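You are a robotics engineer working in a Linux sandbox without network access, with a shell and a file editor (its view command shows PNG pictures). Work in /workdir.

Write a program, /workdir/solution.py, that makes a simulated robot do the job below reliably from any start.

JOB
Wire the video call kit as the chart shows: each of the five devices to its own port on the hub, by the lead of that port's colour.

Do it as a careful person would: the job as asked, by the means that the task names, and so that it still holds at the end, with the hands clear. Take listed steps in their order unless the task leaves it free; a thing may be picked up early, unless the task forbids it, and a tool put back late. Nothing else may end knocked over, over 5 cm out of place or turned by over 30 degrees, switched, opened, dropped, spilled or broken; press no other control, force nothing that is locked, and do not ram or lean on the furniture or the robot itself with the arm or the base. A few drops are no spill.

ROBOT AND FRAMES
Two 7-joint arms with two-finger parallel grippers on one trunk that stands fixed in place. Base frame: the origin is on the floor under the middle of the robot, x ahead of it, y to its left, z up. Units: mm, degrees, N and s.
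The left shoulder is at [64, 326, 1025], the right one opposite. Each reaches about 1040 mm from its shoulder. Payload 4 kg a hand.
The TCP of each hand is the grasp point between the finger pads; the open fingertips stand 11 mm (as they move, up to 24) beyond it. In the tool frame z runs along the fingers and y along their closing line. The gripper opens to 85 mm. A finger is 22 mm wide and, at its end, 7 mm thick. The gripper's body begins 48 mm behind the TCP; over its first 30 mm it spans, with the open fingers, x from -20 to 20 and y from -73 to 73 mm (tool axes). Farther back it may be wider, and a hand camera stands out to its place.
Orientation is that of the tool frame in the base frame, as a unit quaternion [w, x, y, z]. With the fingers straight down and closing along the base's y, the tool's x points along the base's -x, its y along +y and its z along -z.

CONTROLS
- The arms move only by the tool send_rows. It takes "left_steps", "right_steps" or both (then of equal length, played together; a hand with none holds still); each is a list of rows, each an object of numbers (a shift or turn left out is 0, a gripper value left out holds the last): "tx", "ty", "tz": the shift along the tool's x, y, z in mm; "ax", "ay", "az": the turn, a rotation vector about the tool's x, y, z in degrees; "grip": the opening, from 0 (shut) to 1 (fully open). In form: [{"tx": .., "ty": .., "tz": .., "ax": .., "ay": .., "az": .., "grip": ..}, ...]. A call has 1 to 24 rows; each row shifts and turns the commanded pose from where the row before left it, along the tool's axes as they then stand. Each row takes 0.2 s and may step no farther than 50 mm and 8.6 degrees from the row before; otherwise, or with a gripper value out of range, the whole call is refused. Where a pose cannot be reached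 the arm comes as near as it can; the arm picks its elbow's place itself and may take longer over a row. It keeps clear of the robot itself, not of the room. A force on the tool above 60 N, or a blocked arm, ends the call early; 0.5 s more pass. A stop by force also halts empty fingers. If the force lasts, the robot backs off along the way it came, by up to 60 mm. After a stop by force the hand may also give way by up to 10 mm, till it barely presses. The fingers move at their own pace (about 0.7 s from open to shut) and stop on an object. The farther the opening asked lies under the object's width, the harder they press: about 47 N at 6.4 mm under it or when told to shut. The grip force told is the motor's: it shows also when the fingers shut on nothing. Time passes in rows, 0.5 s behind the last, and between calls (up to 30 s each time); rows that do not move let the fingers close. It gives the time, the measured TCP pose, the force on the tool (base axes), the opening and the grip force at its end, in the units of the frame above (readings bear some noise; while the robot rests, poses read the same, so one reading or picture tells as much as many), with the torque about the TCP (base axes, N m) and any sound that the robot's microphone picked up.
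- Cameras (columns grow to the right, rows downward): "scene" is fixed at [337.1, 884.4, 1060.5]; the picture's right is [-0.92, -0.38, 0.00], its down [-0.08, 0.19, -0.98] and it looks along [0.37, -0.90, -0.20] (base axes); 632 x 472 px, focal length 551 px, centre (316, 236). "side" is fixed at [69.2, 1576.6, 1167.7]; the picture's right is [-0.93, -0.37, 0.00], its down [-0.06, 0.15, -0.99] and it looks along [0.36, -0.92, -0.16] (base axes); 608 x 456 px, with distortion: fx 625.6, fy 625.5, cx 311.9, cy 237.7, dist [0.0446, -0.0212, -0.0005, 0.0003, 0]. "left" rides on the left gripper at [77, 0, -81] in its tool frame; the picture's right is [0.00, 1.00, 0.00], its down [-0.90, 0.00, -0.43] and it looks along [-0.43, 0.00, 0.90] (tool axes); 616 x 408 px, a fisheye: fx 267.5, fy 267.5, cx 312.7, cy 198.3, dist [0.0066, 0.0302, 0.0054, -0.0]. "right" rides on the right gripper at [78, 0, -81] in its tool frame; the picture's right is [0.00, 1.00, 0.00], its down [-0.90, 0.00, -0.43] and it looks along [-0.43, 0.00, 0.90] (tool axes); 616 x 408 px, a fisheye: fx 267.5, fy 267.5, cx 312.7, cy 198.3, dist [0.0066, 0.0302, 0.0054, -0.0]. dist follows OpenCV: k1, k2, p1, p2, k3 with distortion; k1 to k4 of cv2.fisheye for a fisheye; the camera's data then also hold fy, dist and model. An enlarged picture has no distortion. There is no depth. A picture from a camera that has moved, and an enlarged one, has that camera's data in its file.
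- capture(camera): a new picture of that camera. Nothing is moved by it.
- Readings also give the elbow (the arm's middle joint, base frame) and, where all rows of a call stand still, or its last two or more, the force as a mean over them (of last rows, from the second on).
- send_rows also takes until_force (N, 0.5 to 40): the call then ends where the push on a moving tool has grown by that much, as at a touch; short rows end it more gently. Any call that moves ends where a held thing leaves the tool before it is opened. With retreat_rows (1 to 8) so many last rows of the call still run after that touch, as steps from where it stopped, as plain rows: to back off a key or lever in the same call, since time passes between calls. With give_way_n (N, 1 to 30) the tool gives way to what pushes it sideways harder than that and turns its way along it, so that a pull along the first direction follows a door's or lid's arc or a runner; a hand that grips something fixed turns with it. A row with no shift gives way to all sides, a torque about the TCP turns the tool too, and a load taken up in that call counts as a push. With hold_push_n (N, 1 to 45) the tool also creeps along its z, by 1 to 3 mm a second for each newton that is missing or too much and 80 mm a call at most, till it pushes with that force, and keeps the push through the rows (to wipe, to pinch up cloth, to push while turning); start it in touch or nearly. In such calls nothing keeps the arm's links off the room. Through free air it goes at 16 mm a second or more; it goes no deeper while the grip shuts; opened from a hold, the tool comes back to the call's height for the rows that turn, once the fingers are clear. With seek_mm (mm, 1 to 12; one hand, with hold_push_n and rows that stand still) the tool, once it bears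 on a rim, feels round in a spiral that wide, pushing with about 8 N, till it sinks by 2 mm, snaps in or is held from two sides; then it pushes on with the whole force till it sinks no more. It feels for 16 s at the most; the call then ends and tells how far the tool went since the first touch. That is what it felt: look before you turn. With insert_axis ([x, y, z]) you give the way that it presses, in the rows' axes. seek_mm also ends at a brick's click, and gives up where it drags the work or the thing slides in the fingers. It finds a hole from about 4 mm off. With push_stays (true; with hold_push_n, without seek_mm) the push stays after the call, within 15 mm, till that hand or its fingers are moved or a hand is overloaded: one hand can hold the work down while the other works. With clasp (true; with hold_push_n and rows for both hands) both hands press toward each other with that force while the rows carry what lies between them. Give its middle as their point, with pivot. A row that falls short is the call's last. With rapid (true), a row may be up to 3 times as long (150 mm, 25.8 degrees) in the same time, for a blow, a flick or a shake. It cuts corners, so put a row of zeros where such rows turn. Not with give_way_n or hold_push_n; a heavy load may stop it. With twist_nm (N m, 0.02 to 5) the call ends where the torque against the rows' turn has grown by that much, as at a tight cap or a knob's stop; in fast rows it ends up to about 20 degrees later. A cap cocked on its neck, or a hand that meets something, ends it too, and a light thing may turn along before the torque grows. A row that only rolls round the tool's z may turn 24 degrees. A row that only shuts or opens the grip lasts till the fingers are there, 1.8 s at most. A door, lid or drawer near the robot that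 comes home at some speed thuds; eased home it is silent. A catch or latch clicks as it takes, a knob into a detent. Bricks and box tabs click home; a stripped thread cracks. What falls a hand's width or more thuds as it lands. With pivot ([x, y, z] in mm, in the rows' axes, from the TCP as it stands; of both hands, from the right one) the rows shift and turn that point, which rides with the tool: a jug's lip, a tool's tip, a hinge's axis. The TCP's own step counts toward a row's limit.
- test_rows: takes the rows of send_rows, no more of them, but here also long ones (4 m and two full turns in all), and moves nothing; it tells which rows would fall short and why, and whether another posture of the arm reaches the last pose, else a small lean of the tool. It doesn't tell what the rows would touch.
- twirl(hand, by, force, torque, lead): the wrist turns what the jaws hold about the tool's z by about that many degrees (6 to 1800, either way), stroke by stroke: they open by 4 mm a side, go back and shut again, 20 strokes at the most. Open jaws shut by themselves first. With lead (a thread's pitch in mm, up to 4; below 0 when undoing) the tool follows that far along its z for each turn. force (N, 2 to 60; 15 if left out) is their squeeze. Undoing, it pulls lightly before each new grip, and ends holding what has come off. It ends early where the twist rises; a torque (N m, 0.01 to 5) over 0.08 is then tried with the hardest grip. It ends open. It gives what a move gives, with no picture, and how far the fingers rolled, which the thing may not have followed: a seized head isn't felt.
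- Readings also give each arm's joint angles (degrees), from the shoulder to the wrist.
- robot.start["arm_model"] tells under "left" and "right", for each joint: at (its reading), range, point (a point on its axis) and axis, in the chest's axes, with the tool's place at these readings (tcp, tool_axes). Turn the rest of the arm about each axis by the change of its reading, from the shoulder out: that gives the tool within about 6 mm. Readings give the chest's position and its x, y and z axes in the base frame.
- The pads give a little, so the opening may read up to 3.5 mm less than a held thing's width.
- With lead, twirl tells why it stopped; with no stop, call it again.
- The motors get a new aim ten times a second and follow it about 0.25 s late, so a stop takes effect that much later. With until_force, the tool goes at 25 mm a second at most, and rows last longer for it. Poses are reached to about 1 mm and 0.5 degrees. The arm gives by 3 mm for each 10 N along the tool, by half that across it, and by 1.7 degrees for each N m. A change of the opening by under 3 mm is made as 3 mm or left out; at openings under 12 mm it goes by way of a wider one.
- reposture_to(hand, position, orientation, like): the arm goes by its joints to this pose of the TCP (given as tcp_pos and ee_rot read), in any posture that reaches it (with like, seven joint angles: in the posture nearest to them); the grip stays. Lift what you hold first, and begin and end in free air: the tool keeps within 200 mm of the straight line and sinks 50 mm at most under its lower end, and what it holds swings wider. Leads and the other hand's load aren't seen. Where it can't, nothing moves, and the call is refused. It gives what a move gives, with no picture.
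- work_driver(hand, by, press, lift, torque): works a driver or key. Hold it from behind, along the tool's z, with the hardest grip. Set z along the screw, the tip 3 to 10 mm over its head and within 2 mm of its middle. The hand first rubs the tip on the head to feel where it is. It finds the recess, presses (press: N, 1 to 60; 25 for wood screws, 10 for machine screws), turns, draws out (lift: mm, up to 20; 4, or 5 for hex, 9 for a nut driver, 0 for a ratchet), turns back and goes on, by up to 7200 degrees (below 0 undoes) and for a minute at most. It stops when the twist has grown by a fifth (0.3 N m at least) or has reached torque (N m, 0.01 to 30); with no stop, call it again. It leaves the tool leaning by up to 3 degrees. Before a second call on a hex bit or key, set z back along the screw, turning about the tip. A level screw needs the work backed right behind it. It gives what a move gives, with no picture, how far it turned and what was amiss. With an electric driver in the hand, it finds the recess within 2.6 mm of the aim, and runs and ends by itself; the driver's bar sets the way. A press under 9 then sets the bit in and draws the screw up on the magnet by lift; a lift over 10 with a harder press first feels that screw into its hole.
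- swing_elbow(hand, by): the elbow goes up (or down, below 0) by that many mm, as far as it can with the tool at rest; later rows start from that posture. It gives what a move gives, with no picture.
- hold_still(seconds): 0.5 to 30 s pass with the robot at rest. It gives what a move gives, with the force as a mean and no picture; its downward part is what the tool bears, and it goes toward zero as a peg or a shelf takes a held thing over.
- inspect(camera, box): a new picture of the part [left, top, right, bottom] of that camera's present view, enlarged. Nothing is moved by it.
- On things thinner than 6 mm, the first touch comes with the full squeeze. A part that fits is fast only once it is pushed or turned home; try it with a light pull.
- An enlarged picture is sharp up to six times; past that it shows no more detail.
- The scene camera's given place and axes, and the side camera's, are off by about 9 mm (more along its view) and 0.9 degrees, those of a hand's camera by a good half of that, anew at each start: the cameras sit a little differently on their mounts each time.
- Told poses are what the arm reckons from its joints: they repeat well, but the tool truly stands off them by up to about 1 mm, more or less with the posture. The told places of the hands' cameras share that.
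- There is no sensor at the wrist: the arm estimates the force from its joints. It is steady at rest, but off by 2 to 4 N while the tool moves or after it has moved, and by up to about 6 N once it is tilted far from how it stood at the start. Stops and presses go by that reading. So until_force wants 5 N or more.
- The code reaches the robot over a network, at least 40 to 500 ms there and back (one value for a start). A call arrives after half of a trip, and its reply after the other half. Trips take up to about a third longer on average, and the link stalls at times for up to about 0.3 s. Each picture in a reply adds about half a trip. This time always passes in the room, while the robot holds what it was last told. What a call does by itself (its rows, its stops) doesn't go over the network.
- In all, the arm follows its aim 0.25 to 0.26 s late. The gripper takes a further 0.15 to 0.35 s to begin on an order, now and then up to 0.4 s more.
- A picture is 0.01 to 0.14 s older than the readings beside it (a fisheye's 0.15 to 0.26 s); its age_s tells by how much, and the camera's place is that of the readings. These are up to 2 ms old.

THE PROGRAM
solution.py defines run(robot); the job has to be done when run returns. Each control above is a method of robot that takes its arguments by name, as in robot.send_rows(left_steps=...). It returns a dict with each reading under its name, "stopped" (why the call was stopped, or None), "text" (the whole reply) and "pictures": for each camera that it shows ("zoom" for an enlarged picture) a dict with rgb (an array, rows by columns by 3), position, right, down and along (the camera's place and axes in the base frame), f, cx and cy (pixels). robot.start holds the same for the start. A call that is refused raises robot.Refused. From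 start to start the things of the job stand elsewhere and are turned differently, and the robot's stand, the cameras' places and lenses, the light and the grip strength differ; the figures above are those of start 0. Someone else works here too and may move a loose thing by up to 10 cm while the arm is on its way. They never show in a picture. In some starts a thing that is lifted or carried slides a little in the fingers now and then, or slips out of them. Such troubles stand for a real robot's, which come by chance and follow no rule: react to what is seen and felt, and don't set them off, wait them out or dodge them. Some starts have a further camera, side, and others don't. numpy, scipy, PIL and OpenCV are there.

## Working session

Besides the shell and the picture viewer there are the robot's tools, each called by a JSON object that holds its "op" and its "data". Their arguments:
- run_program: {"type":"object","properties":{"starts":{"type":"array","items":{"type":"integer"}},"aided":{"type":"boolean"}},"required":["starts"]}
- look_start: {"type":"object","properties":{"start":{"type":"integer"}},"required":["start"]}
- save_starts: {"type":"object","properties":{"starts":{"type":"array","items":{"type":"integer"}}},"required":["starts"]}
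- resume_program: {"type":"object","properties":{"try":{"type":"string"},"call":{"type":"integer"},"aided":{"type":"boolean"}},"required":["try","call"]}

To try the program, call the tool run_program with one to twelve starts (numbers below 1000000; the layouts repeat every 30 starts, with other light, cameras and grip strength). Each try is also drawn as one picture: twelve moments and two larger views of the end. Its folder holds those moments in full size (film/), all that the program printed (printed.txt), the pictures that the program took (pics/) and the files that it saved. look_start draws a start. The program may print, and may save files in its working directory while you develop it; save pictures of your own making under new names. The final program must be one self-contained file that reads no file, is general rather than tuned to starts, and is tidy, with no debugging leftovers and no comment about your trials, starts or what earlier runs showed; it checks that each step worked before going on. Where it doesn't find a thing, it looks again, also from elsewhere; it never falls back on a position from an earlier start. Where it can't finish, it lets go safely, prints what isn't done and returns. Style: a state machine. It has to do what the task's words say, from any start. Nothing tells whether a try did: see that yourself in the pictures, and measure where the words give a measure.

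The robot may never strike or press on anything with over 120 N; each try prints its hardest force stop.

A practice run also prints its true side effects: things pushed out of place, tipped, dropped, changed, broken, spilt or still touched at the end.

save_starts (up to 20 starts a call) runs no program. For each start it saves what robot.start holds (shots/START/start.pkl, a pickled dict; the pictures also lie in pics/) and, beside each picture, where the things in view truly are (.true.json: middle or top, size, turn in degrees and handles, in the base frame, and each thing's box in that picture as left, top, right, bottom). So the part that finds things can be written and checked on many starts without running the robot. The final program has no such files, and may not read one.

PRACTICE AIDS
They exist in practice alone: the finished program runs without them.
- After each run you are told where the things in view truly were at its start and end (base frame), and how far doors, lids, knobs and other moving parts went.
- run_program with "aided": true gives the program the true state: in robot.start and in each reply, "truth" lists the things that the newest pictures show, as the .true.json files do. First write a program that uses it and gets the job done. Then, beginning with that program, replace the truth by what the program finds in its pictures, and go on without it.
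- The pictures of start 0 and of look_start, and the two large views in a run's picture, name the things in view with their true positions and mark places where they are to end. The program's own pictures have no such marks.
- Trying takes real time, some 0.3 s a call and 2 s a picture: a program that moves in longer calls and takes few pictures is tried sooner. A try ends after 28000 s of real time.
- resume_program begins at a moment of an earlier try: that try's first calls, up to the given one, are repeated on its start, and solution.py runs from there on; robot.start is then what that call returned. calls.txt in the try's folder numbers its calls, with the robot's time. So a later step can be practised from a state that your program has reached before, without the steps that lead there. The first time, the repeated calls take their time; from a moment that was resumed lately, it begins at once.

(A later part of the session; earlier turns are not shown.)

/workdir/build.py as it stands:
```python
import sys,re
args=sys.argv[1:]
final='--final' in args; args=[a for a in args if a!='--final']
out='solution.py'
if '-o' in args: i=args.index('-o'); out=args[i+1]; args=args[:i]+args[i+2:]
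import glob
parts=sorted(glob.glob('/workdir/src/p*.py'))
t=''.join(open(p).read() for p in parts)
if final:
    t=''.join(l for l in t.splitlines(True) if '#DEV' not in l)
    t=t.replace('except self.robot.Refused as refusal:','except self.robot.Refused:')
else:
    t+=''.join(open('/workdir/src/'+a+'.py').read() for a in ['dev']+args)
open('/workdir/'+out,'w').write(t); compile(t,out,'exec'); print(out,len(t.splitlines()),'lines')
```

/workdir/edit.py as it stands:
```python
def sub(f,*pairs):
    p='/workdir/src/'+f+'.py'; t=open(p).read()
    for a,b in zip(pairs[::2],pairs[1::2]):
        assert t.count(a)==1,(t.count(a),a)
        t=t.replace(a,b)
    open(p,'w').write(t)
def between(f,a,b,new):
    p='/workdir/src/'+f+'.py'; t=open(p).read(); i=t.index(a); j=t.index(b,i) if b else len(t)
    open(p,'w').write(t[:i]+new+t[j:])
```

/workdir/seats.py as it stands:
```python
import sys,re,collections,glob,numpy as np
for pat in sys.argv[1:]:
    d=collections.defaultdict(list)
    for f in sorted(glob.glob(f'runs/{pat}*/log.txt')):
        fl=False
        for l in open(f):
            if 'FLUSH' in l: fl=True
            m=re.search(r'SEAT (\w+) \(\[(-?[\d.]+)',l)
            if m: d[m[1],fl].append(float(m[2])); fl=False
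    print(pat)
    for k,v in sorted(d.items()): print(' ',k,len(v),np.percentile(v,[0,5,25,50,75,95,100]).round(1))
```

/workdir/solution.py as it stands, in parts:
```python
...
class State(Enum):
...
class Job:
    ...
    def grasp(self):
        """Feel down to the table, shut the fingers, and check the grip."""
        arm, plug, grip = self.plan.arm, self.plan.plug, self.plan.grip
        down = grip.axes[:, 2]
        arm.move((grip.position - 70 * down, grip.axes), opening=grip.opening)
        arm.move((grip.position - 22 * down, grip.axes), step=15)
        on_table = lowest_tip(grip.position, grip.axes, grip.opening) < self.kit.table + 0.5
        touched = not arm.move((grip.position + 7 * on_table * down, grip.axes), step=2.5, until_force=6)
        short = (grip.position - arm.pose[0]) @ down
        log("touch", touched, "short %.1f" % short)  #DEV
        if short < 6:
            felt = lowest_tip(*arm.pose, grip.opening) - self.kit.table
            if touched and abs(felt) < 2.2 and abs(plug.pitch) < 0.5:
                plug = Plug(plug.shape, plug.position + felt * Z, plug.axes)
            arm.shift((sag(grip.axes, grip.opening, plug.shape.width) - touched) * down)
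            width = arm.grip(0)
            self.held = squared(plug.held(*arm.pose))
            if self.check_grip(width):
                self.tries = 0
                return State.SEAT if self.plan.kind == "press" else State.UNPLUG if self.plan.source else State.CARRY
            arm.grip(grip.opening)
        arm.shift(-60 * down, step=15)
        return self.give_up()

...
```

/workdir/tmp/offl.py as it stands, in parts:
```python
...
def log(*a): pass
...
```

{"op": "run_program", "data": {"starts": [630,632,633,634,635,637,639,642,644,647,651,653]}}

```text
start 630: the program ran to its end; ended at 1558 s after 767 calls; force stops 0; side effects: none; picture: runs/042_start630/film.png
truly, at the start (base frame, mm): blue lead middle [642.0, 183.0, 742.0]; blue plug middle [645.0, 306.0, 745.0], turned -7.0 degrees; blue plug middle [689.0, 300.0, 745.0], turned -7.0 degrees; yellow lead middle [606.0, -246.0, 744.0]; yellow plug middle [540.0, -161.0, 747.0], turned 28.0 degrees; yellow plug middle [577.0, -143.0, 747.0], turned 24.0 degrees; green lead middle [547.0, -9.0, 743.0]; green plug middle [568.0, 109.0, 747.0], turned -21.0 degrees; green plug middle [609.0, 93.0, 747.0], turned -21.0 degrees; red lead middle [543.0, 193.0, 743.0]; red plug middle [551.0, 314.0, 746.0], turned -6.0 degrees; red plug middle [595.0, 309.0, 746.0], turned -6.0 degrees; white lead middle [652.0, -173.0, 743.0]; white plug middle [641.0, -6.0, 746.0], turned -6.0 degrees; white plug middle [682.0, -24.0, 746.0], turned 0.0 degrees
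truly, at the end (base frame, mm): blue lead middle [592.0, 320.0, 758.0]; blue plug middle [689.0, 154.0, 781.0], turned -90.0 degrees; blue plug middle [689.0, 450.0, 782.0], turned 90.0 degrees; yellow lead middle [615.0, 237.0, 766.0]; yellow plug middle [691.0, 318.0, 782.0], turned -89.0 degrees; yellow plug middle [691.0, 198.0, 782.0], turned 90.0 degrees; green lead middle [587.0, 11.0, 761.0]; green plug middle [691.0, 110.0, 782.0], turned -90.0 degrees; green plug middle [691.0, -90.0, 782.0], turned -90.0 degrees; red lead middle [614.0, -98.0, 776.0]; red plug middle [692.0, 22.0, 782.0], turned -89.0 degrees; red plug middle [692.0, -208.0, 782.0], turned -90.0 degrees; white lead middle [605.0, -136.0, 767.0]; white plug middle [689.0, -335.0, 782.0], turned -91.0 degrees; white plug middle [689.0, 66.0, 782.0], turned -89.0 degrees

start 632: the program ran to its end; ended at 1440 s after 714 calls; force stops 0; side effects: none; picture: runs/042_start632/film.png
truly, at the start (base frame, mm): blue lead middle [667.0, 171.0, 742.0]; blue plug middle [638.0, 301.0, 745.0], turned 10.0 degrees; blue plug middle [682.0, 309.0, 745.0], turned 10.0 degrees; yellow lead middle [626.0, -281.0, 743.0]; yellow plug middle [588.0, -182.0, 747.0], turned 9.0 degrees; yellow plug middle [631.0, -175.0, 747.0], turned 9.0 degrees; green lead middle [588.0, -14.0, 743.0]; green plug middle [571.0, 102.0, 747.0], turned 4.0 degrees; green plug middle [615.0, 105.0, 747.0], turned 4.0 degrees; red lead middle [546.0, 348.0, 743.0]; red plug middle [584.0, 467.0, 746.0], turned -28.0 degrees; red plug middle [622.0, 446.0, 746.0], turned -28.0 degrees; white lead middle [678.0, -217.0, 773.0]; white plug middle [621.0, -81.0, 746.0], turned 17.0 degrees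; white plug middle [663.0, -68.0, 746.0], turned 17.0 degrees
truly, at the end (base frame, mm): blue lead middle [584.0, 314.0, 769.0]; blue plug middle [690.0, 450.0, 782.0], turned -89.0 degrees; blue plug middle [689.0, 154.0, 782.0], turned 89.0 degrees; yellow lead middle [601.0, 259.0, 770.0]; yellow plug middle [691.0, 198.0, 782.0], turned -90.0 degrees; yellow plug middle [692.0, 318.0, 782.0], turned -90.0 degrees; green lead middle [587.0, 14.0, 760.0]; green plug middle [692.0, 110.0, 782.0], turned -90.0 degrees; green plug middle [691.0, -90.0, 782.0], turned -90.0 degrees; red lead middle [584.0, -94.0, 764.0]; red plug middle [692.0, 22.0, 782.0], turned -90.0 degrees; red plug middle [692.0, -208.0, 782.0], turned -90.0 degrees; white lead middle [577.0, -130.0, 760.0]; white plug middle [689.0, -335.0, 782.0], turned -91.0 degrees; white plug middle [689.0, 65.0, 782.0], turned 91.0 degrees

start 633: the program ran to its end; ended at 1748 s after 638 calls; force stops 0; side effects: none; picture: runs/042_start633/film.png
truly, at the start (base frame, mm): blue lead middle [663.0, 275.0, 742.0]; blue plug middle [644.0, 408.0, 745.0], turned 6.0 degrees; blue plug middle [688.0, 412.0, 745.0], turned 6.0 degrees; yellow lead middle [564.0, -200.0, 745.0]; yellow plug middle [548.0, -93.0, 747.0], turned -2.0 degrees; yellow plug middle [585.0, -98.0, 747.0], turned 0.0 degrees; green lead middle [536.0, 70.0, 743.0]; green plug middle [543.0, 190.0, 747.0], turned -14.0 degrees; green plug middle [586.0, 179.0, 747.0], turned -14.0 degrees; red lead middle [586.0, 469.0, 743.0]; red plug middle [634.0, 585.0, 746.0], turned -33.0 degrees; red plug middle [671.0, 561.0, 746.0], turned -33.0 degrees; white lead middle [585.0, -103.0, 742.0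]; white plug middle [625.0, 52.0, 746.0], turned -22.0 degrees; white plug middle [666.0, 35.0, 746.0], turned -23.0 degrees
truly, at the end (base frame, mm): blue lead middle [585.0, 362.0, 772.0]; blue plug middle [690.0, 499.0, 782.0], turned -89.0 degrees; blue plug middle [690.0, 204.0, 782.0], turned 90.0 degrees; yellow lead middle [601.0, 309.0, 772.0]; yellow plug middle [692.0, 248.0, 782.0], turned -91.0 degrees; yellow plug middle [692.0, 368.0, 782.0], turned -90.0 degrees; green lead middle [623.0, 52.0, 771.0]; green plug middle [691.0, 159.0, 782.0], turned -89.0 degrees; green plug middle [691.0, -40.0, 782.0], turned -90.0 degrees; red lead middle [585.0, -42.0, 761.0]; red plug middle [692.0, 72.0, 782.0], turned -90.0 degrees; red plug middle [692.0, -158.0, 782.0], turned -90.0 degrees; white lead middle [652.0, -89.0, 780.0]; white plug middle [689.0, -285.0, 782.0], turned -90.0 degrees; white plug middle [689.0, 116.0, 782.0], turned -90.0 degrees

start 634: the program ran to its end; ended at 1631 s after 638 calls; force stops 0; side effects: none; picture: runs/042_start634/film.png
truly, at the start (base frame, mm): blue lead middle [598.0, 329.0, 742.0]; blue plug middle [640.0, 460.0, 745.0], turned -27.0 degrees; blue plug middle [679.0, 439.0, 745.0], turned -27.0 degrees; yellow lead middle [595.0, -201.0, 743.0]; yellow plug middle [540.0, -109.0, 747.0], turned 19.0 degrees; yellow plug middle [582.0, -96.0, 747.0], turned 19.0 degrees; green lead middle [563.0, 3.0, 743.0]; green plug middle [528.0, 118.0, 747.0], turned 6.0 degrees; green plug middle [572.0, 123.0, 747.0], turned 6.0 degrees; red lead middle [510.0, 269.0, 742.0]; red plug middle [523.0, 393.0, 746.0], turned -16.0 degrees; red plug middle [565.0, 381.0, 746.0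], turned -16.0 degrees; white lead middle [572.0, -151.0, 747.0]; white plug middle [640.0, -13.0, 746.0], turned -30.0 degrees; white plug middle [678.0, -35.0, 746.0], turned -31.0 degrees
truly, at the end (base frame, mm): blue lead middle [601.0, 351.0, 764.0]; blue plug middle [689.0, 204.0, 782.0], turned -91.0 degrees; blue plug middle [690.0, 500.0, 782.0], turned -90.0 degrees; yellow lead middle [592.0, 305.0, 761.0]; yellow plug middle [692.0, 368.0, 782.0], turned -90.0 degrees; yellow plug middle [692.0, 248.0, 782.0], turned -90.0 degrees; green lead middle [589.0, 58.0, 758.0]; green plug middle [691.0, 159.0, 782.0], turned -90.0 degrees; green plug middle [691.0, -40.0, 782.0], turned -90.0 degrees; red lead middle [621.0, -46.0, 771.0]; red plug middle [692.0, 72.0, 782.0], turned -90.0 degrees; red plug middle [692.0, -158.0, 782.0], turned 84.0 degrees; white lead middle [572.0, -83.0, 758.0]; white plug middle [689.0, 115.0, 782.0], turned -90.0 degrees; white plug middle [689.0, -285.0, 782.0], turned -91.0 degrees

start 635: the program ran to its end; ended at 1217 s after 575 calls; force stops 0; side effects: none; picture: runs/042_start635/film.png
truly, at the start (base frame, mm): blue lead middle [619.0, 221.0, 742.0]; blue plug middle [603.0, 357.0, 745.0], turned -2.0 degrees; blue plug middle [647.0, 355.0, 745.0], turned -2.0 degrees; yellow lead middle [556.0, -242.0, 743.0]; yellow plug middle [544.0, -136.0, 747.0], turned -6.0 degrees; yellow plug middle [588.0, -140.0, 747.0], turned -6.0 degrees; green lead middle [616.0, -24.0, 743.0]; green plug middle [575.0, 89.0, 747.0], turned 9.0 degrees; green plug middle [619.0, 96.0, 747.0], turned 9.0 degrees; red lead middle [577.0, 390.0, 743.0]; red plug middle [607.0, 510.0,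 746.0], turned -21.0 degrees; red plug middle [648.0, 494.0, 746.0], turned -21.0 degrees; white lead middle [630.0, -193.0, 743.0]; white plug middle [620.0, -34.0, 747.0], turned -4.0 degrees; white plug middle [663.0, -36.0, 746.0], turned -4.0 degrees
truly, at the end (base frame, mm): blue lead middle [594.0, 302.0, 761.0]; blue plug middle [689.0, 450.0, 782.0], turned -89.0 degrees; blue plug middle [689.0, 154.0, 782.0], turned -91.0 degrees; yellow lead middle [591.0, 258.0, 764.0]; yellow plug middle [691.0, 318.0, 782.0], turned -90.0 degrees; yellow plug middle [691.0, 198.0, 782.0], turned -90.0 degrees; green lead middle [597.0, 10.0, 764.0]; green plug middle [691.0, 110.0, 782.0], turned -90.0 degrees; green plug middle [691.0, -90.0, 782.0], turned -91.0 degrees; red lead middle [585.0, -89.0, 762.0]; red plug middle [692.0, 22.0, 782.0], turned -90.0 degrees; red plug middle [692.0, -208.0, 782.0], turned -90.0 degrees; white lead middle [582.0, -134.0, 757.0]; white plug middle [689.0, 66.0, 782.0], turned -89.0 degrees; white plug middle [689.0, -335.0, 782.0], turned -90.0 degrees

start 637: the program ran to its end; ended at 1639 s after 579 calls; force stops 0; side effects: none; picture: runs/042_start637/film.png
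truly, at the start (base frame, mm): blue lead middle [575.0, 308.0, 742.0]; blue plug middle [624.0, 436.0, 745.0], turned -30.0 degrees; blue plug middle [662.0, 414.0, 745.0], turned -30.0 degrees; yellow lead middle [593.0, -200.0, 743.0]; yellow plug middle [532.0, -112.0, 747.0], turned 23.0 degrees; yellow plug middle [572.0, -95.0, 747.0], turned 23.0 degrees; green lead middle [559.0, 0.0, 743.0]; green plug middle [515.0, 101.0, 747.0], turned 15.0 degrees; green plug middle [558.0, 112.0, 747.0], turned 15.0 degrees; red lead middle [637.0, 404.0, 746.0]; red plug middle [599.0, 521.0, 746.0], turned 7.0 degrees; red plug middle [642.0, 526.0, 746.0], turned 7.0 degrees; white lead middle [614.0, -30.0, 746.0]; white plug middle [620.0, 129.0, 746.0], turned -12.0 degrees; white plug middle [664.0, 120.0, 746.0], turned -12.0 degrees
truly, at the end (base frame, mm): blue lead middle [601.0, 352.0, 766.0]; blue plug middle [689.0, 204.0, 782.0], turned -91.0 degrees; blue plug middle [689.0, 500.0, 782.0], turned -90.0 degrees; yellow lead middle [592.0, 311.0, 761.0]; yellow plug middle [691.0, 368.0, 782.0], turned -89.0 degrees; yellow plug middle [691.0, 248.0, 782.0], turned -90.0 degrees; green lead middle [589.0, 65.0, 759.0]; green plug middle [691.0, 160.0, 782.0], turned -90.0 degrees; green plug middle [691.0, -40.0, 782.0], turned -90.0 degrees; red lead middle [584.0, -44.0, 764.0]; red plug middle [692.0, 72.0, 782.0], turned -90.0 degrees; red plug middle [692.0, -158.0, 782.0], turned -90.0 degrees; white lead middle [572.0, -86.0, 755.0]; white plug middle [689.0, 116.0, 782.0], turned -90.0 degrees; white plug middle [689.0, -285.0, 782.0], turned -90.0 degrees

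start 639: the program ran to its end; ended at 1673 s after 743 calls; force stops 0; side effects: none; picture: runs/042_start639/film.png
truly, at the start (base frame, mm): blue lead middle [652.0, 188.0, 742.0]; blue plug middle [643.0, 318.0, 745.0], turned 7.0 degrees; blue plug middle [686.0, 323.0, 745.0], turned 7.0 degrees; yellow lead middle [625.0, -243.0, 743.0]; yellow plug middle [592.0, -141.0, 747.0], turned 6.0 degrees; yellow plug middle [635.0, -136.0, 747.0], turned 6.0 degrees; green lead middle [571.0, -42.0, 743.0]; green plug middle [590.0, 68.0, 747.0], turned -6.0 degrees; green plug middle [634.0, 63.0, 747.0], turned -6.0 degrees; red lead middle [501.0, 320.0, 742.0]; red plug middle [541.0, 439.0, 746.0], turned -29.0 degrees; red plug middle [579.0, 417.0, 746.0], turned -29.0 degrees; white lead middle [650.0, -170.0, 743.0]; white plug middle [614.0, -25.0, 746.0], turned 24.0 degrees; white plug middle [654.0, -7.0, 746.0], turned 24.0 degrees
truly, at the end (base frame, mm): blue lead middle [586.0, 264.0, 770.0]; blue plug middle [690.0, 399.0, 782.0], turned -89.0 degrees; blue plug middle [689.0, 104.0, 782.0], turned 90.0 degrees; yellow lead middle [601.0, 209.0, 770.0]; yellow plug middle [691.0, 148.0, 782.0], turned -91.0 degrees; yellow plug middle [692.0, 268.0, 782.0], turned -90.0 degrees; green lead middle [591.0, -29.0, 760.0]; green plug middle [691.0, 59.0, 782.0], turned -90.0 degrees; green plug middle [691.0, -140.0, 782.0], turned -91.0 degrees; red lead middle [585.0, -146.0, 763.0]; red plug middle [692.0, -28.0, 782.0], turned -90.0 degrees; red plug middle [692.0, -258.0, 782.0], turned -90.0 degrees; white lead middle [624.0, -189.0, 765.0]; white plug middle [689.0, -385.0, 782.0], turned 90.0 degrees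; white plug middle [689.0, 16.0, 782.0], turned -89.0 degrees

start 642: the program ran to its end; ended at 1571 s after 598 calls; force stops 0; side effects: none; picture: runs/042_start642/film.png
truly, at the start (base frame, mm): blue lead middle [639.0, 277.0, 742.0]; blue plug middle [639.0, 417.0, 745.0], turned -18.0 degrees; blue plug middle [681.0, 403.0, 745.0], turned -19.0 degrees; yellow lead middle [535.0, -149.0, 743.0]; yellow plug middle [543.0, -42.0, 747.0], turned -16.0 degrees; yellow plug middle [585.0, -54.0, 747.0], turned -16.0 degrees; green lead middle [572.0, 71.0, 743.0]; green plug middle [556.0, 190.0, 747.0], turned -2.0 degrees; green plug middle [600.0, 188.0, 747.0], turned -5.0 degrees; red lead middle [643.0, 473.0, 743.0]; red plug middle [647.0, 565.0, 746.0], turned 29.0 degrees; red plug middle [685.0, 586.0, 746.0], turned 28.0 degrees; white lead middle [641.0, -53.0, 742.0]; white plug middle [611.0, 103.0, 746.0], turned 2.0 degrees; white plug middle [653.0, 106.0, 746.0], turned 4.0 degrees
truly, at the end (base frame, mm): blue lead middle [603.0, 403.0, 761.0]; blue plug middle [689.0, 254.0, 782.0], turned -91.0 degrees; blue plug middle [690.0, 550.0, 782.0], turned -90.0 degrees; yellow lead middle [592.0, 357.0, 762.0]; yellow plug middle [692.0, 418.0, 782.0], turned -90.0 degrees; yellow plug middle [691.0, 298.0, 782.0], turned -90.0 degrees; green lead middle [587.0, 107.0, 761.0]; green plug middle [691.0, 209.0, 782.0], turned -90.0 degrees; green plug middle [691.0, 10.0, 782.0], turned -90.0 degrees; red lead middle [640.0, 5.0, 774.0]; red plug middle [692.0, 121.0, 782.0], turned 91.0 degrees; red plug middle [692.0, -108.0, 782.0], turned 90.0 degrees; white lead middle [576.0, -34.0, 768.0]; white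 plug middle [689.0, 165.0, 782.0], turned -89.0 degrees; white plug middle [689.0, -235.0, 782.0], turned 90.0 degrees

start 644: the program ran to its end; ended at 1652 s after 809 calls; force stops 0; side effects: none; picture: runs/042_start644/film.png
truly, at the start (base frame, mm): blue lead middle [642.0, 277.0, 742.0]; blue plug middle [634.0, 410.0, 745.0], turned 3.0 degrees; blue plug middle [678.0, 412.0, 745.0], turned 3.0 degrees; yellow lead middle [536.0, -233.0, 743.0]; yellow plug middle [514.0, -128.0, 747.0], turned 0.0 degrees; yellow plug middle [558.0, -129.0, 747.0], turned 0.0 degrees; green lead middle [606.0, -14.0, 743.0]; green plug middle [594.0, 84.0, 747.0], turned 26.0 degrees; green plug middle [634.0, 104.0, 747.0], turned 26.0 degrees; red lead middle [625.0, 207.0, 745.0]; red plug middle [634.0, 327.0, 746.0], turned -6.0 degrees; red plug middle [677.0, 323.0, 746.0], turned -6.0 degrees; white lead middle [672.0, -147.0, 742.0]; white plug middle [638.0, -2.0, 746.0], turned 23.0 degrees; white plug middle [678.0, 16.0, 746.0], turned 23.0 degrees
truly, at the end (base frame, mm): blue lead middle [584.0, 305.0, 757.0]; blue plug middle [689.0, 154.0, 782.0], turned -90.0 degrees; blue plug middle [690.0, 450.0, 782.0], turned 90.0 degrees; yellow lead middle [594.0, 259.0, 765.0]; yellow plug middle [692.0, 318.0, 782.0], turned -90.0 degrees; yellow plug middle [692.0, 198.0, 782.0], turned -90.0 degrees; green lead middle [595.0, 21.0, 761.0]; green plug middle [691.0, 109.0, 782.0], turned -90.0 degrees; green plug middle [691.0, -90.0, 782.0], turned -90.0 degrees; red lead middle [604.0, -94.0, 763.0]; red plug middle [692.0, -208.0, 782.0], turned -90.0 degrees; red plug middle [692.0, 21.0, 782.0], turned -89.0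 degrees; white lead middle [590.0, -137.0, 770.0]; white plug middle [689.0, -335.0, 782.0], turned -91.0 degrees; white plug middle [689.0, 66.0, 782.0], turned -90.0 degrees

start 647: the program ran to its end; ended at 1310 s after 631 calls; force stops 0; side effects: none; picture: runs/042_start647/film.png
truly, at the start (base frame, mm): blue lead middle [647.0, 206.0, 742.0]; blue plug middle [621.0, 311.0, 745.0], turned 29.0 degrees; blue plug middle [660.0, 332.0, 745.0], turned 29.0 degrees; yellow lead middle [545.0, -211.0, 746.0]; yellow plug middle [514.0, -109.0, 747.0], turned 5.0 degrees; yellow plug middle [557.0, -104.0, 747.0], turned 3.0 degrees; green lead middle [580.0, -2.0, 743.0]; green plug middle [586.0, 106.0, 747.0], turned 4.0 degrees; green plug middle [630.0, 109.0, 747.0], turned 4.0 degrees; red lead middle [576.0, 302.0, 743.0]; red plug middle [549.0, 424.0, 746.0], turned 2.0 degrees; red plug middle [593.0, 426.0, 746.0], turned 2.0 degrees; white lead middle [578.0, -156.0, 742.0]; white plug middle [638.0, -8.0, 746.0], turned -30.0 degrees; white plug middle [676.0, -30.0, 746.0], turned -27.0 degrees
truly, at the end (base frame, mm): blue lead middle [592.0, 309.0, 763.0]; blue plug middle [690.0, 153.0, 782.0], turned -90.0 degrees; blue plug middle [690.0, 450.0, 782.0], turned 90.0 degrees; yellow lead middle [595.0, 268.0, 762.0]; yellow plug middle [692.0, 318.0, 782.0], turned -90.0 degrees; yellow plug middle [692.0, 198.0, 782.0], turned -90.0 degrees; green lead middle [587.0, 17.0, 761.0]; green plug middle [691.0, 109.0, 782.0], turned -90.0 degrees; green plug middle [691.0, -90.0, 782.0], turned -90.0 degrees; red lead middle [584.0, -90.0, 766.0]; red plug middle [692.0, 22.0, 782.0], turned -90.0 degrees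; red plug middle [692.0, -208.0, 782.0], turned -91.0 degrees; white lead middle [583.0, -136.0, 760.0]; white plug middle [689.0, -335.0, 782.0], turned -91.0 degrees; white plug middle [689.0, 65.0, 782.0], turned 90.0 degrees

start 651: the program ran to its end; ended at 1640 s after 719 calls; force stops 0; side effects: none; picture: runs/042_start651/film.png
truly, at the start (base frame, mm): blue lead middle [622.0, 200.0, 742.0]; blue plug middle [641.0, 303.0, 745.0], turned 7.0 degrees; blue plug middle [685.0, 308.0, 745.0], turned 7.0 degrees; yellow lead middle [563.0, -289.0, 743.0]; yellow plug middle [537.0, -185.0, 747.0], turned 2.0 degrees; yellow plug middle [581.0, -183.0, 747.0], turned 2.0 degrees; green lead middle [610.0, -19.0, 743.0]; green plug middle [595.0, 97.0, 747.0], turned 4.0 degrees; green plug middle [639.0, 100.0, 747.0], turned 4.0 degrees; red lead middle [632.0, 375.0, 743.0]; red plug middle [621.0, 472.0, 746.0], turned 31.0 degrees; red plug middle [658.0, 495.0, 746.0], turned 31.0 degrees; white lead middle [647.0, -199.0, 742.0]; white plug middle [638.0, -39.0, 746.0], turned -5.0 degrees; white plug middle [682.0, -43.0, 746.0], turned -5.0 degrees
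truly, at the end (base frame, mm): blue lead middle [608.0, 303.0, 767.0]; blue plug middle [689.0, 154.0, 782.0], turned -90.0 degrees; blue plug middle [689.0, 450.0, 782.0], turned 91.0 degrees; yellow lead middle [591.0, 263.0, 769.0]; yellow plug middle [691.0, 318.0, 782.0], turned -90.0 degrees; yellow plug middle [691.0, 198.0, 782.0], turned -91.0 degrees; green lead middle [599.0, 10.0, 765.0]; green plug middle [691.0, 110.0, 782.0], turned -89.0 degrees; green plug middle [691.0, -90.0, 782.0], turned -91.0 degrees; red lead middle [592.0, -90.0, 771.0]; red plug middle [692.0, 22.0, 782.0], turned 90.0 degrees; red plug middle [692.0, -208.0, 782.0], turned -90.0 degrees; white lead middle [579.0, -132.0, 757.0]; white plug middle [689.0, -335.0, 782.0], turned -90.0 degrees; white plug middle [689.0, 66.0, 782.0], turned 90.0 degrees

start 653: the program ran to its end; ended at 1841 s after 701 calls; force stops 0; side effects: none; picture: runs/042_start653/film.png
truly, at the start (base frame, mm): blue lead middle [600.0, 420.0, 742.0]; blue plug middle [648.0, 551.0, 745.0], turned -36.0 degrees; blue plug middle [684.0, 525.0, 746.0], turned -36.0 degrees; yellow lead middle [546.0, -145.0, 743.0]; yellow plug middle [509.0, -44.0, 747.0], turned 8.0 degrees; yellow plug middle [552.0, -38.0, 747.0], turned 8.0 degrees; green lead middle [646.0, 87.0, 743.0]; green plug middle [584.0, 189.0, 747.0], turned 21.0 degrees; green plug middle [625.0, 205.0, 747.0], turned 21.0 degrees; red lead middle [508.0, 364.0, 742.0]; red plug middle [546.0, 483.0, 746.0], turned -28.0 degrees; red plug middle [585.0, 463.0, 746.0], turned -28.0 degrees; white lead middle [676.0, -39.0, 743.0]; white plug middle [639.0, 104.0, 746.0], turned 28.0 degrees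; white plug middle [678.0, 124.0, 746.0], turned 28.0 degrees
truly, at the end (base frame, mm): blue lead middle [601.0, 402.0, 768.0]; blue plug middle [690.0, 254.0, 782.0], turned -91.0 degrees; blue plug middle [690.0, 550.0, 782.0], turned -90.0 degrees; yellow lead middle [592.0, 359.0, 762.0]; yellow plug middle [692.0, 418.0, 782.0], turned -90.0 degrees; yellow plug middle [692.0, 298.0, 782.0], turned -90.0 degrees; green lead middle [631.0, 78.0, 765.0]; green plug middle [692.0, 209.0, 782.0], turned 90.0 degrees; green plug middle [691.0, 9.0, 782.0], turned -90.0 degrees; red lead middle [596.0, -23.0, 761.0]; red plug middle [692.0, 122.0, 782.0], turned -90.0 degrees; red plug middle [692.0, -108.0, 782.0], turned -90.0 degrees; white lead middle [602.0, -29.0, 767.0]; white plug middle [689.0, 165.0, 782.0], turned 90.0 degrees; white plug middle [689.0, -235.0, 782.0], turned -90.0 degrees
```

```bash
cd /workdir; python3 seats.py 042; python3 - <<'EOF'
import re,glob,numpy as np
G=[]
for f in sorted(glob.glob('runs/042*/log.txt')):
    last=None
    for l in open(f):
        m=re.search(r'FLUSH depth (-?[\d.]+) (-?[\d.]+) \[\s*(-?[\d.]+)',l)
        if m: G.append((float(m[2])-float(m[1]),float(m[3])))
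        if 'GAPS' in l: last=l.strip()
    print(f[5:17],last)
print(np.percentile(G,[0,5,50,95,100],axis=0).T.round(1))
EOF
./py mv.py $(ls runs | grep ^042) | cut -c1-230; grep -l FAULT runs/042*/log.txt; cat runs/042*/printed.txt | head
```

```text
042
  ('blue', True) 25 [-1.3 -1.2 -0.6 -0.3  0.1  0.4  0.5]
  ('green', True) 24 [-0.8 -0.7 -0.4 -0.1  0.2  0.6  1.4]
  ('red', True) 24 [-1.2 -1.  -0.5 -0.3 -0.1  0.4  1. ]
  ('white', True) 26 [-1.9 -1.8 -0.8 -0.5 -0.2  0.3  0.6]
  ('yellow', True) 24 [-1.  -0.8 -0.4 -0.2  0.2  0.8  1. ]
042_start630 1989 GAPS [-0.2, 0.5, 0.4, 0.1, -0.8, 0.2, 0.1, -0.4, -0.7, 0.3]
042_start632 1673 GAPS [-0.6, 0.9, 0.7, -0.1, -0.8, 0.0, 0.3, -0.7, -0.5, -0.1]
042_start633 1899 GAPS [-0.8, -0.8, 1.1, 0.4, -0.7, 0.7, 0.8, -0.5, -0.1, 0.6]
042_start634 1670 GAPS [-0.8, -0.5, -0.5, -0.8, -1.3, 0.4, 0.6, -0.8, 0.0, 0.8]
042_start635 1435 GAPS [-0.4, -0.4, 0.4, -0.3, -1.1, 0.1, 0.5, -0.4, -1.0, -0.2]
042_start637 1743 GAPS [-0.3, 0.1, 0.5, 0.1, -0.5, 0.7, 0.2, 0.1, -0.3, 0.7]
042_start639 2015 GAPS [-0.7, 0.0, 0.4, -0.1, -1.8, 0.3, 0.2, -0.4, -0.2, 0.8]
042_start642 1636 GAPS [-0.9, 0.5, 0.7, 0.1, -0.6, 0.2, 0.1, -0.3, -0.1, 0.8]
042_start644 2092 GAPS [-0.1, 0.3, 0.4, 0.4, -0.2, 0.7, 0.9, 0.5, 0.5, 0.9]
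042_start647 1673 GAPS [-1.1, -0.4, 0.0, 0.1, -0.7, 0.4, 0.5, -0.2, -0.1, 0.2]
042_start651 1987 GAPS [-0.8, 0.7, 1.0, 0.4, -0.6, 0.5, 0.6, 0.0, 0.2, 1.9]
042_start653 2060 GAPS [-0.6, 0.5, 0.7, 0.2, -0.8, 0.8, 0.8, 0.2, 0.0, 1.0]
[[ -0.2  -0.1   0.    1.2   1.5]
 [-33.6 -32.  -27.5 -22.9 -18.1]]
##### 042_start630 100g 189g 275w 514w 617r 738r 867b 
  1041 pull l blue cord [534 352] [600 440] [0 1] 58] cord748.3 w1.9 | 
  1112 replug l blue [690 155] -> 154 [580 489] w16.6 POP g4 e2/10@19 SEAT | 
  1291 move l blue on side [558 443] [600 440] 90 -52] c(z7 p-3 side) w10.7 | 
  1361 pull l blue cord [606 379] [580 515] [0 1] 59] cord750.8 w1.9 | 1437b 
  1522 move r yellow [521 -146] [595 -60] [560 140] 90 0] g24.5 w16.6 | 1692y 1867y 
##### 042_start632 94b 264b 
  375 r yellow [587 -184] -> 198 [620 283] w16.9 e2/4@10 e2/14@15 SEAT | 567y 673w 
  864 r white [596 -220] -> 66 c(z9 p-9) w23.7 | 
  901 r white [596 -220] -> 66 c(z9 p-9) w23.7 | 942g 1039g 
  1120 r white [599 -221] -> 66 c(z15 p-2 side) | 
  1128 pull r white cord [609 -272] [580 -111] [0 1] 54] cord753.6 w2.1 | 
  1203 l white [580 -121] -> 66 c(z6 p-10) w12.0 lay | 1284w 1379r 1583r 
##### 042_start633 149g 258g 381b 599b 718y 919y 1042r 1280r 
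  1387 pull r white cord [602 -5] [601 -61] [-0 1] 62] cord742.8 w3.2 | 1503w 1737w 
##### 042_start634 124y 339y 446w 563w 676g 
  792 l green [674 149] -> -41 g26.9  | 845r 976r 1125b 1301b 
  1416 l green [675 148] -> -41 g25.6  | 
  1465 pull l green cord [626 129] [560 -61] [-0 -1] 52] cord743.2 w2.6 | 1568g 
##### 042_start635 119b 228b 327y 497y 611w 843w 938g 1042g 1129r 1342r 
##### 042_start637 134y 329y 430w 679w 843g 967g 1081r 1319r 1434b 1626b 
##### 042_start639 120b 315b 433y 648y 768g 869g 
  959 r white [616 -29] -> -386 [580 -151] w22.3 lay | 
  1046 r white [570 -180] -> 15 [580 -395] c(z13 p-1 side) | 
  1061 pull r white cord [630 -224] [600 -186] [0 1] 74] cord743.2 w2.9 | 
  1148 r white [582 -74] -> 15 [580 -395] g11.1 c(z18 p2) BARRED57.5 | 
  1163 pull r white cord [584 -142] [580 -186] [0 1] 70] cord743.2 w2.9 | 1243w 1476w 1594r 
  1822 r red [620 -151] -> -259 c(z9 p-10) w12.1 e1/2@25 e5/14@12 SEAT | 
  1981 press l white [688 15] -> 15 w21.2 SEAT | 
##### 042_start642 122g 229g 341b 540b 650y 821y 927w 1159w 
  1258 pull l red cord [640 451] [580 264] [-0 1] 113] cord742.5 w2.2 | 1391r 1521r 
##### 042_start644 
  91 r green [635 101] -> -91 w17.1 lay | 164b 340b 437y 
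  603 pull l yellow cord [571 211] [620 265] [-0 -1] 43] cord742.7 w3.1 | 704y 816w 1013w 1118r 1324r 
  1437 pull r green cord [567 -33] [580 -160] [0 1] 103] cord742.7 BARRED33.4 | 
  1445 clear r white [689 66] [580 -335] 0 0] w21.1 POP | 
  1538 pull r green cord [602 24] [580 15] [0 1] 52] cord742.7 w3.1 | 
  1614 r green [554 -1] -> -91 [560 119] g27.0 BARREDNone | 
  1624 r green [576 25] -> -91 [560 119] g19.4 w17.1 lay | 1694g 1884g 1982w 
##### 042_start647 95g 197g 281w 501r 722r 817w 952b 1134b 
  1215 l yellow [516 -68] -> 318 [580 208] g25.2 BARRED76.6 | 
  1228 pull l yellow cord [581 -93] [580 89] [0 1] 70] SHORT cord742.3 w3.0 | 
  1329 l yellow [576 78] -> 318 [580 208] c(z12 p2 side) | 
  1339 l yellow [490 -99] -> 318 [580 208] g13.1 SHORT w16.3 e3/13@10 SEAT | 1571y 
##### 042_start651 105g 208g 304b 497b 
  604 r yellow [580 -186] -> 198 [559 258] w16.5 SHORT e5/6@4 e5/6@4 e5/16@11 SHORT SEAT | 
  786 l yellow [541 297] -> 318 g13.6 BARRED45.3 | 
  799 pull l yellow cord [520 243] [579 190] [0 -1] 58] cord742.3 w2.9 | 906y 
  1025 r white [637 -40] -> -335 [579 -125] g22.1 BARRED63.5 | 
  1034 pull r white cord [631 -122] [599 -135] [-0 1] 83] cord742.3 w2.9 | 1109w 
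  1317 l red [621 470] -> 22 [579 -213] g21.7 w11.7 THUD LOST | 1501w 1617r 1858r 
##### 042_start653 121g 243g 364y 554y 665r 882r 986b 1169b 
  1279 pull r white cord [568 -27] [600 -160] [-0 1] 188] cord742.2 w2.9 | 
  1418 move l white on side [630 -55] [595 596] [580 115] -90 52] c(z12 p0 side) w12.0 | 1654w 
  1790 r white [625 43] -> -235 g23.7 BARRED58.1 | 
  1798 pull l white cord [539 92] [600 -60] [0 -1] 99] cord746.2 w2.9 | 1930w 
```

```bash
cd /workdir; ./py - <<'EOF'
from edit import *
sub('p5_job','''                return State.SEAT if self.plan.kind == "press" else State.UNPLUG if self.plan.source else State.CARRY
''','''                if self.plan.kind == "press":
                    return State.SEAT
                return State.UNPLUG if self.plan.source else State.CARRY
''')
EOF
cp -r src tmp/src_042; python3 build.py -o tmp/solution_042_dev.py; python3 build.py --final; python3 lint.py solution.py | grep -v "unused def\|left 5"; diff -r tmp/src_039 src -x 'x_*' -x __pycache__ | grep -v "#DEV" | grep '^>' ; grep -n "DEV\|log(\|dump(\|open(\|truth\|import " solution.py; awk '{ if (length>120) c++ } END {print c+0, "long lines"}' solution.py; python3 -c "import ast;ast.parse(open('solution.py').read())"; md5sum solution.py
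```

```text
tmp/solution_042_dev.py 1911 lines
solution.py 1848 lines
>         for cost, axes, back, opening in stances(plug, any(plug is port.plug for port in self.kit.ports)):
> def stances(plug, in_port):
>     """How the hand may stand to a plug or cord: cost, axes, how far back on it, and opening.
> 
>     A loose plug swings into line with the pads as they shut; one in a port can't.
>     """
>         if in_port and (twist or (square and abs(lean) > 10)):
>             continue
>     def pressings(self):
>         """Plans that push wired plugs home again, where their cords have drawn them out a little."""
>         plans = []
>         for port in self.kit.ports:
>             if self.kit.gap(port.plug.position) - BODY / 2 > 1.5 + count_near(port.plug, self.tried):
>                 grips = [grip for grip in self.grips_on(port.plug) if grip.cost < BLOCKED]
>                 plans += self.best("press", port.plug, grips, [(0, partial(to_port, self.kit, port))], port, port)
>         return sorted(plans, key=lambda plan: plan.cost)
> 
>         yield from self.pulls(lead, free)
>             if lead:
>                 way = min((plug.position - piece.position for plug in lead), key=np.linalg.norm)
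>             elif anchor is None:
>                 way = 100 * piece.axes[:, 0]
>             else:    # the rest of the cord leads on, away from the wired plug
>                 way, bother = (piece.position - anchor) * [1, 1, 0], 65
>                 way = unit(way) * max(kit.cord(colour) - 40 - np.linalg.norm(way), 60)
>     SEAT = auto()
>         if self.moves >= MOST_MOVES:
>         planner = Planner(self.scene, list(self.bare), self.barred, self.tried)
>         wired = all(port.wired for port in self.kit.ports)
>         options = planner.pressings() if wired else planner.plans(self.failures)
>             return State.FINISH if wired or self.searches >= 3 else State.SURVEY
>                 if self.plan.kind == "press":
>                     return State.SEAT
>                 return State.SEAT
>         if self.snapped():
>             return State.SEAT
>         if not arm.shift(-(max(self.depth(), 0) + 8) * self.kit.inward, step=4, until_force=32):
>     def bear_on(self, distance):
>         """Aim so far past the hand toward the port; the arm's give makes that a push of 2 to 3 N a mm."""
>         arm, inward = self.plan.arm, self.kit.inward
>         arm.shift((distance + (arm.pose[0] - arm.aim[0]) @ inward) * inward, step=4)
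> 
>     def seat(self):
>         """A plug catches a little short of the face; push it the rest of the way."""
>         self.bear_on(13)
>         return State.RELEASE
> 
>         """Ease the push without pulling, let go, draw back, and see that the plug sits in the port."""
>         self.bear_on(2)
6:from collections import Counter, namedtuple
7:from enum import Enum, auto
8:from functools import lru_cache, partial
9:from itertools import permutations, product
11:import cv2
12:import numpy as np
13:from scipy.optimize import least_squares
14:from scipy.spatial.transform import Rotation
558:# Each lead's log(red / green) and log(blue / green), less those of the table top.
570:    shade = np.log(cv2.GaussianBlur(view.rgb.astype(np.float32), (0, 0), 0.9) + 10) - bare
592:    shade = np.log(view.sample(view.rgb, points[None])[0].astype(np.float32) + 10)
0 long lines
cacd8af73352500caa2d4a523360f57f  solution.py
```

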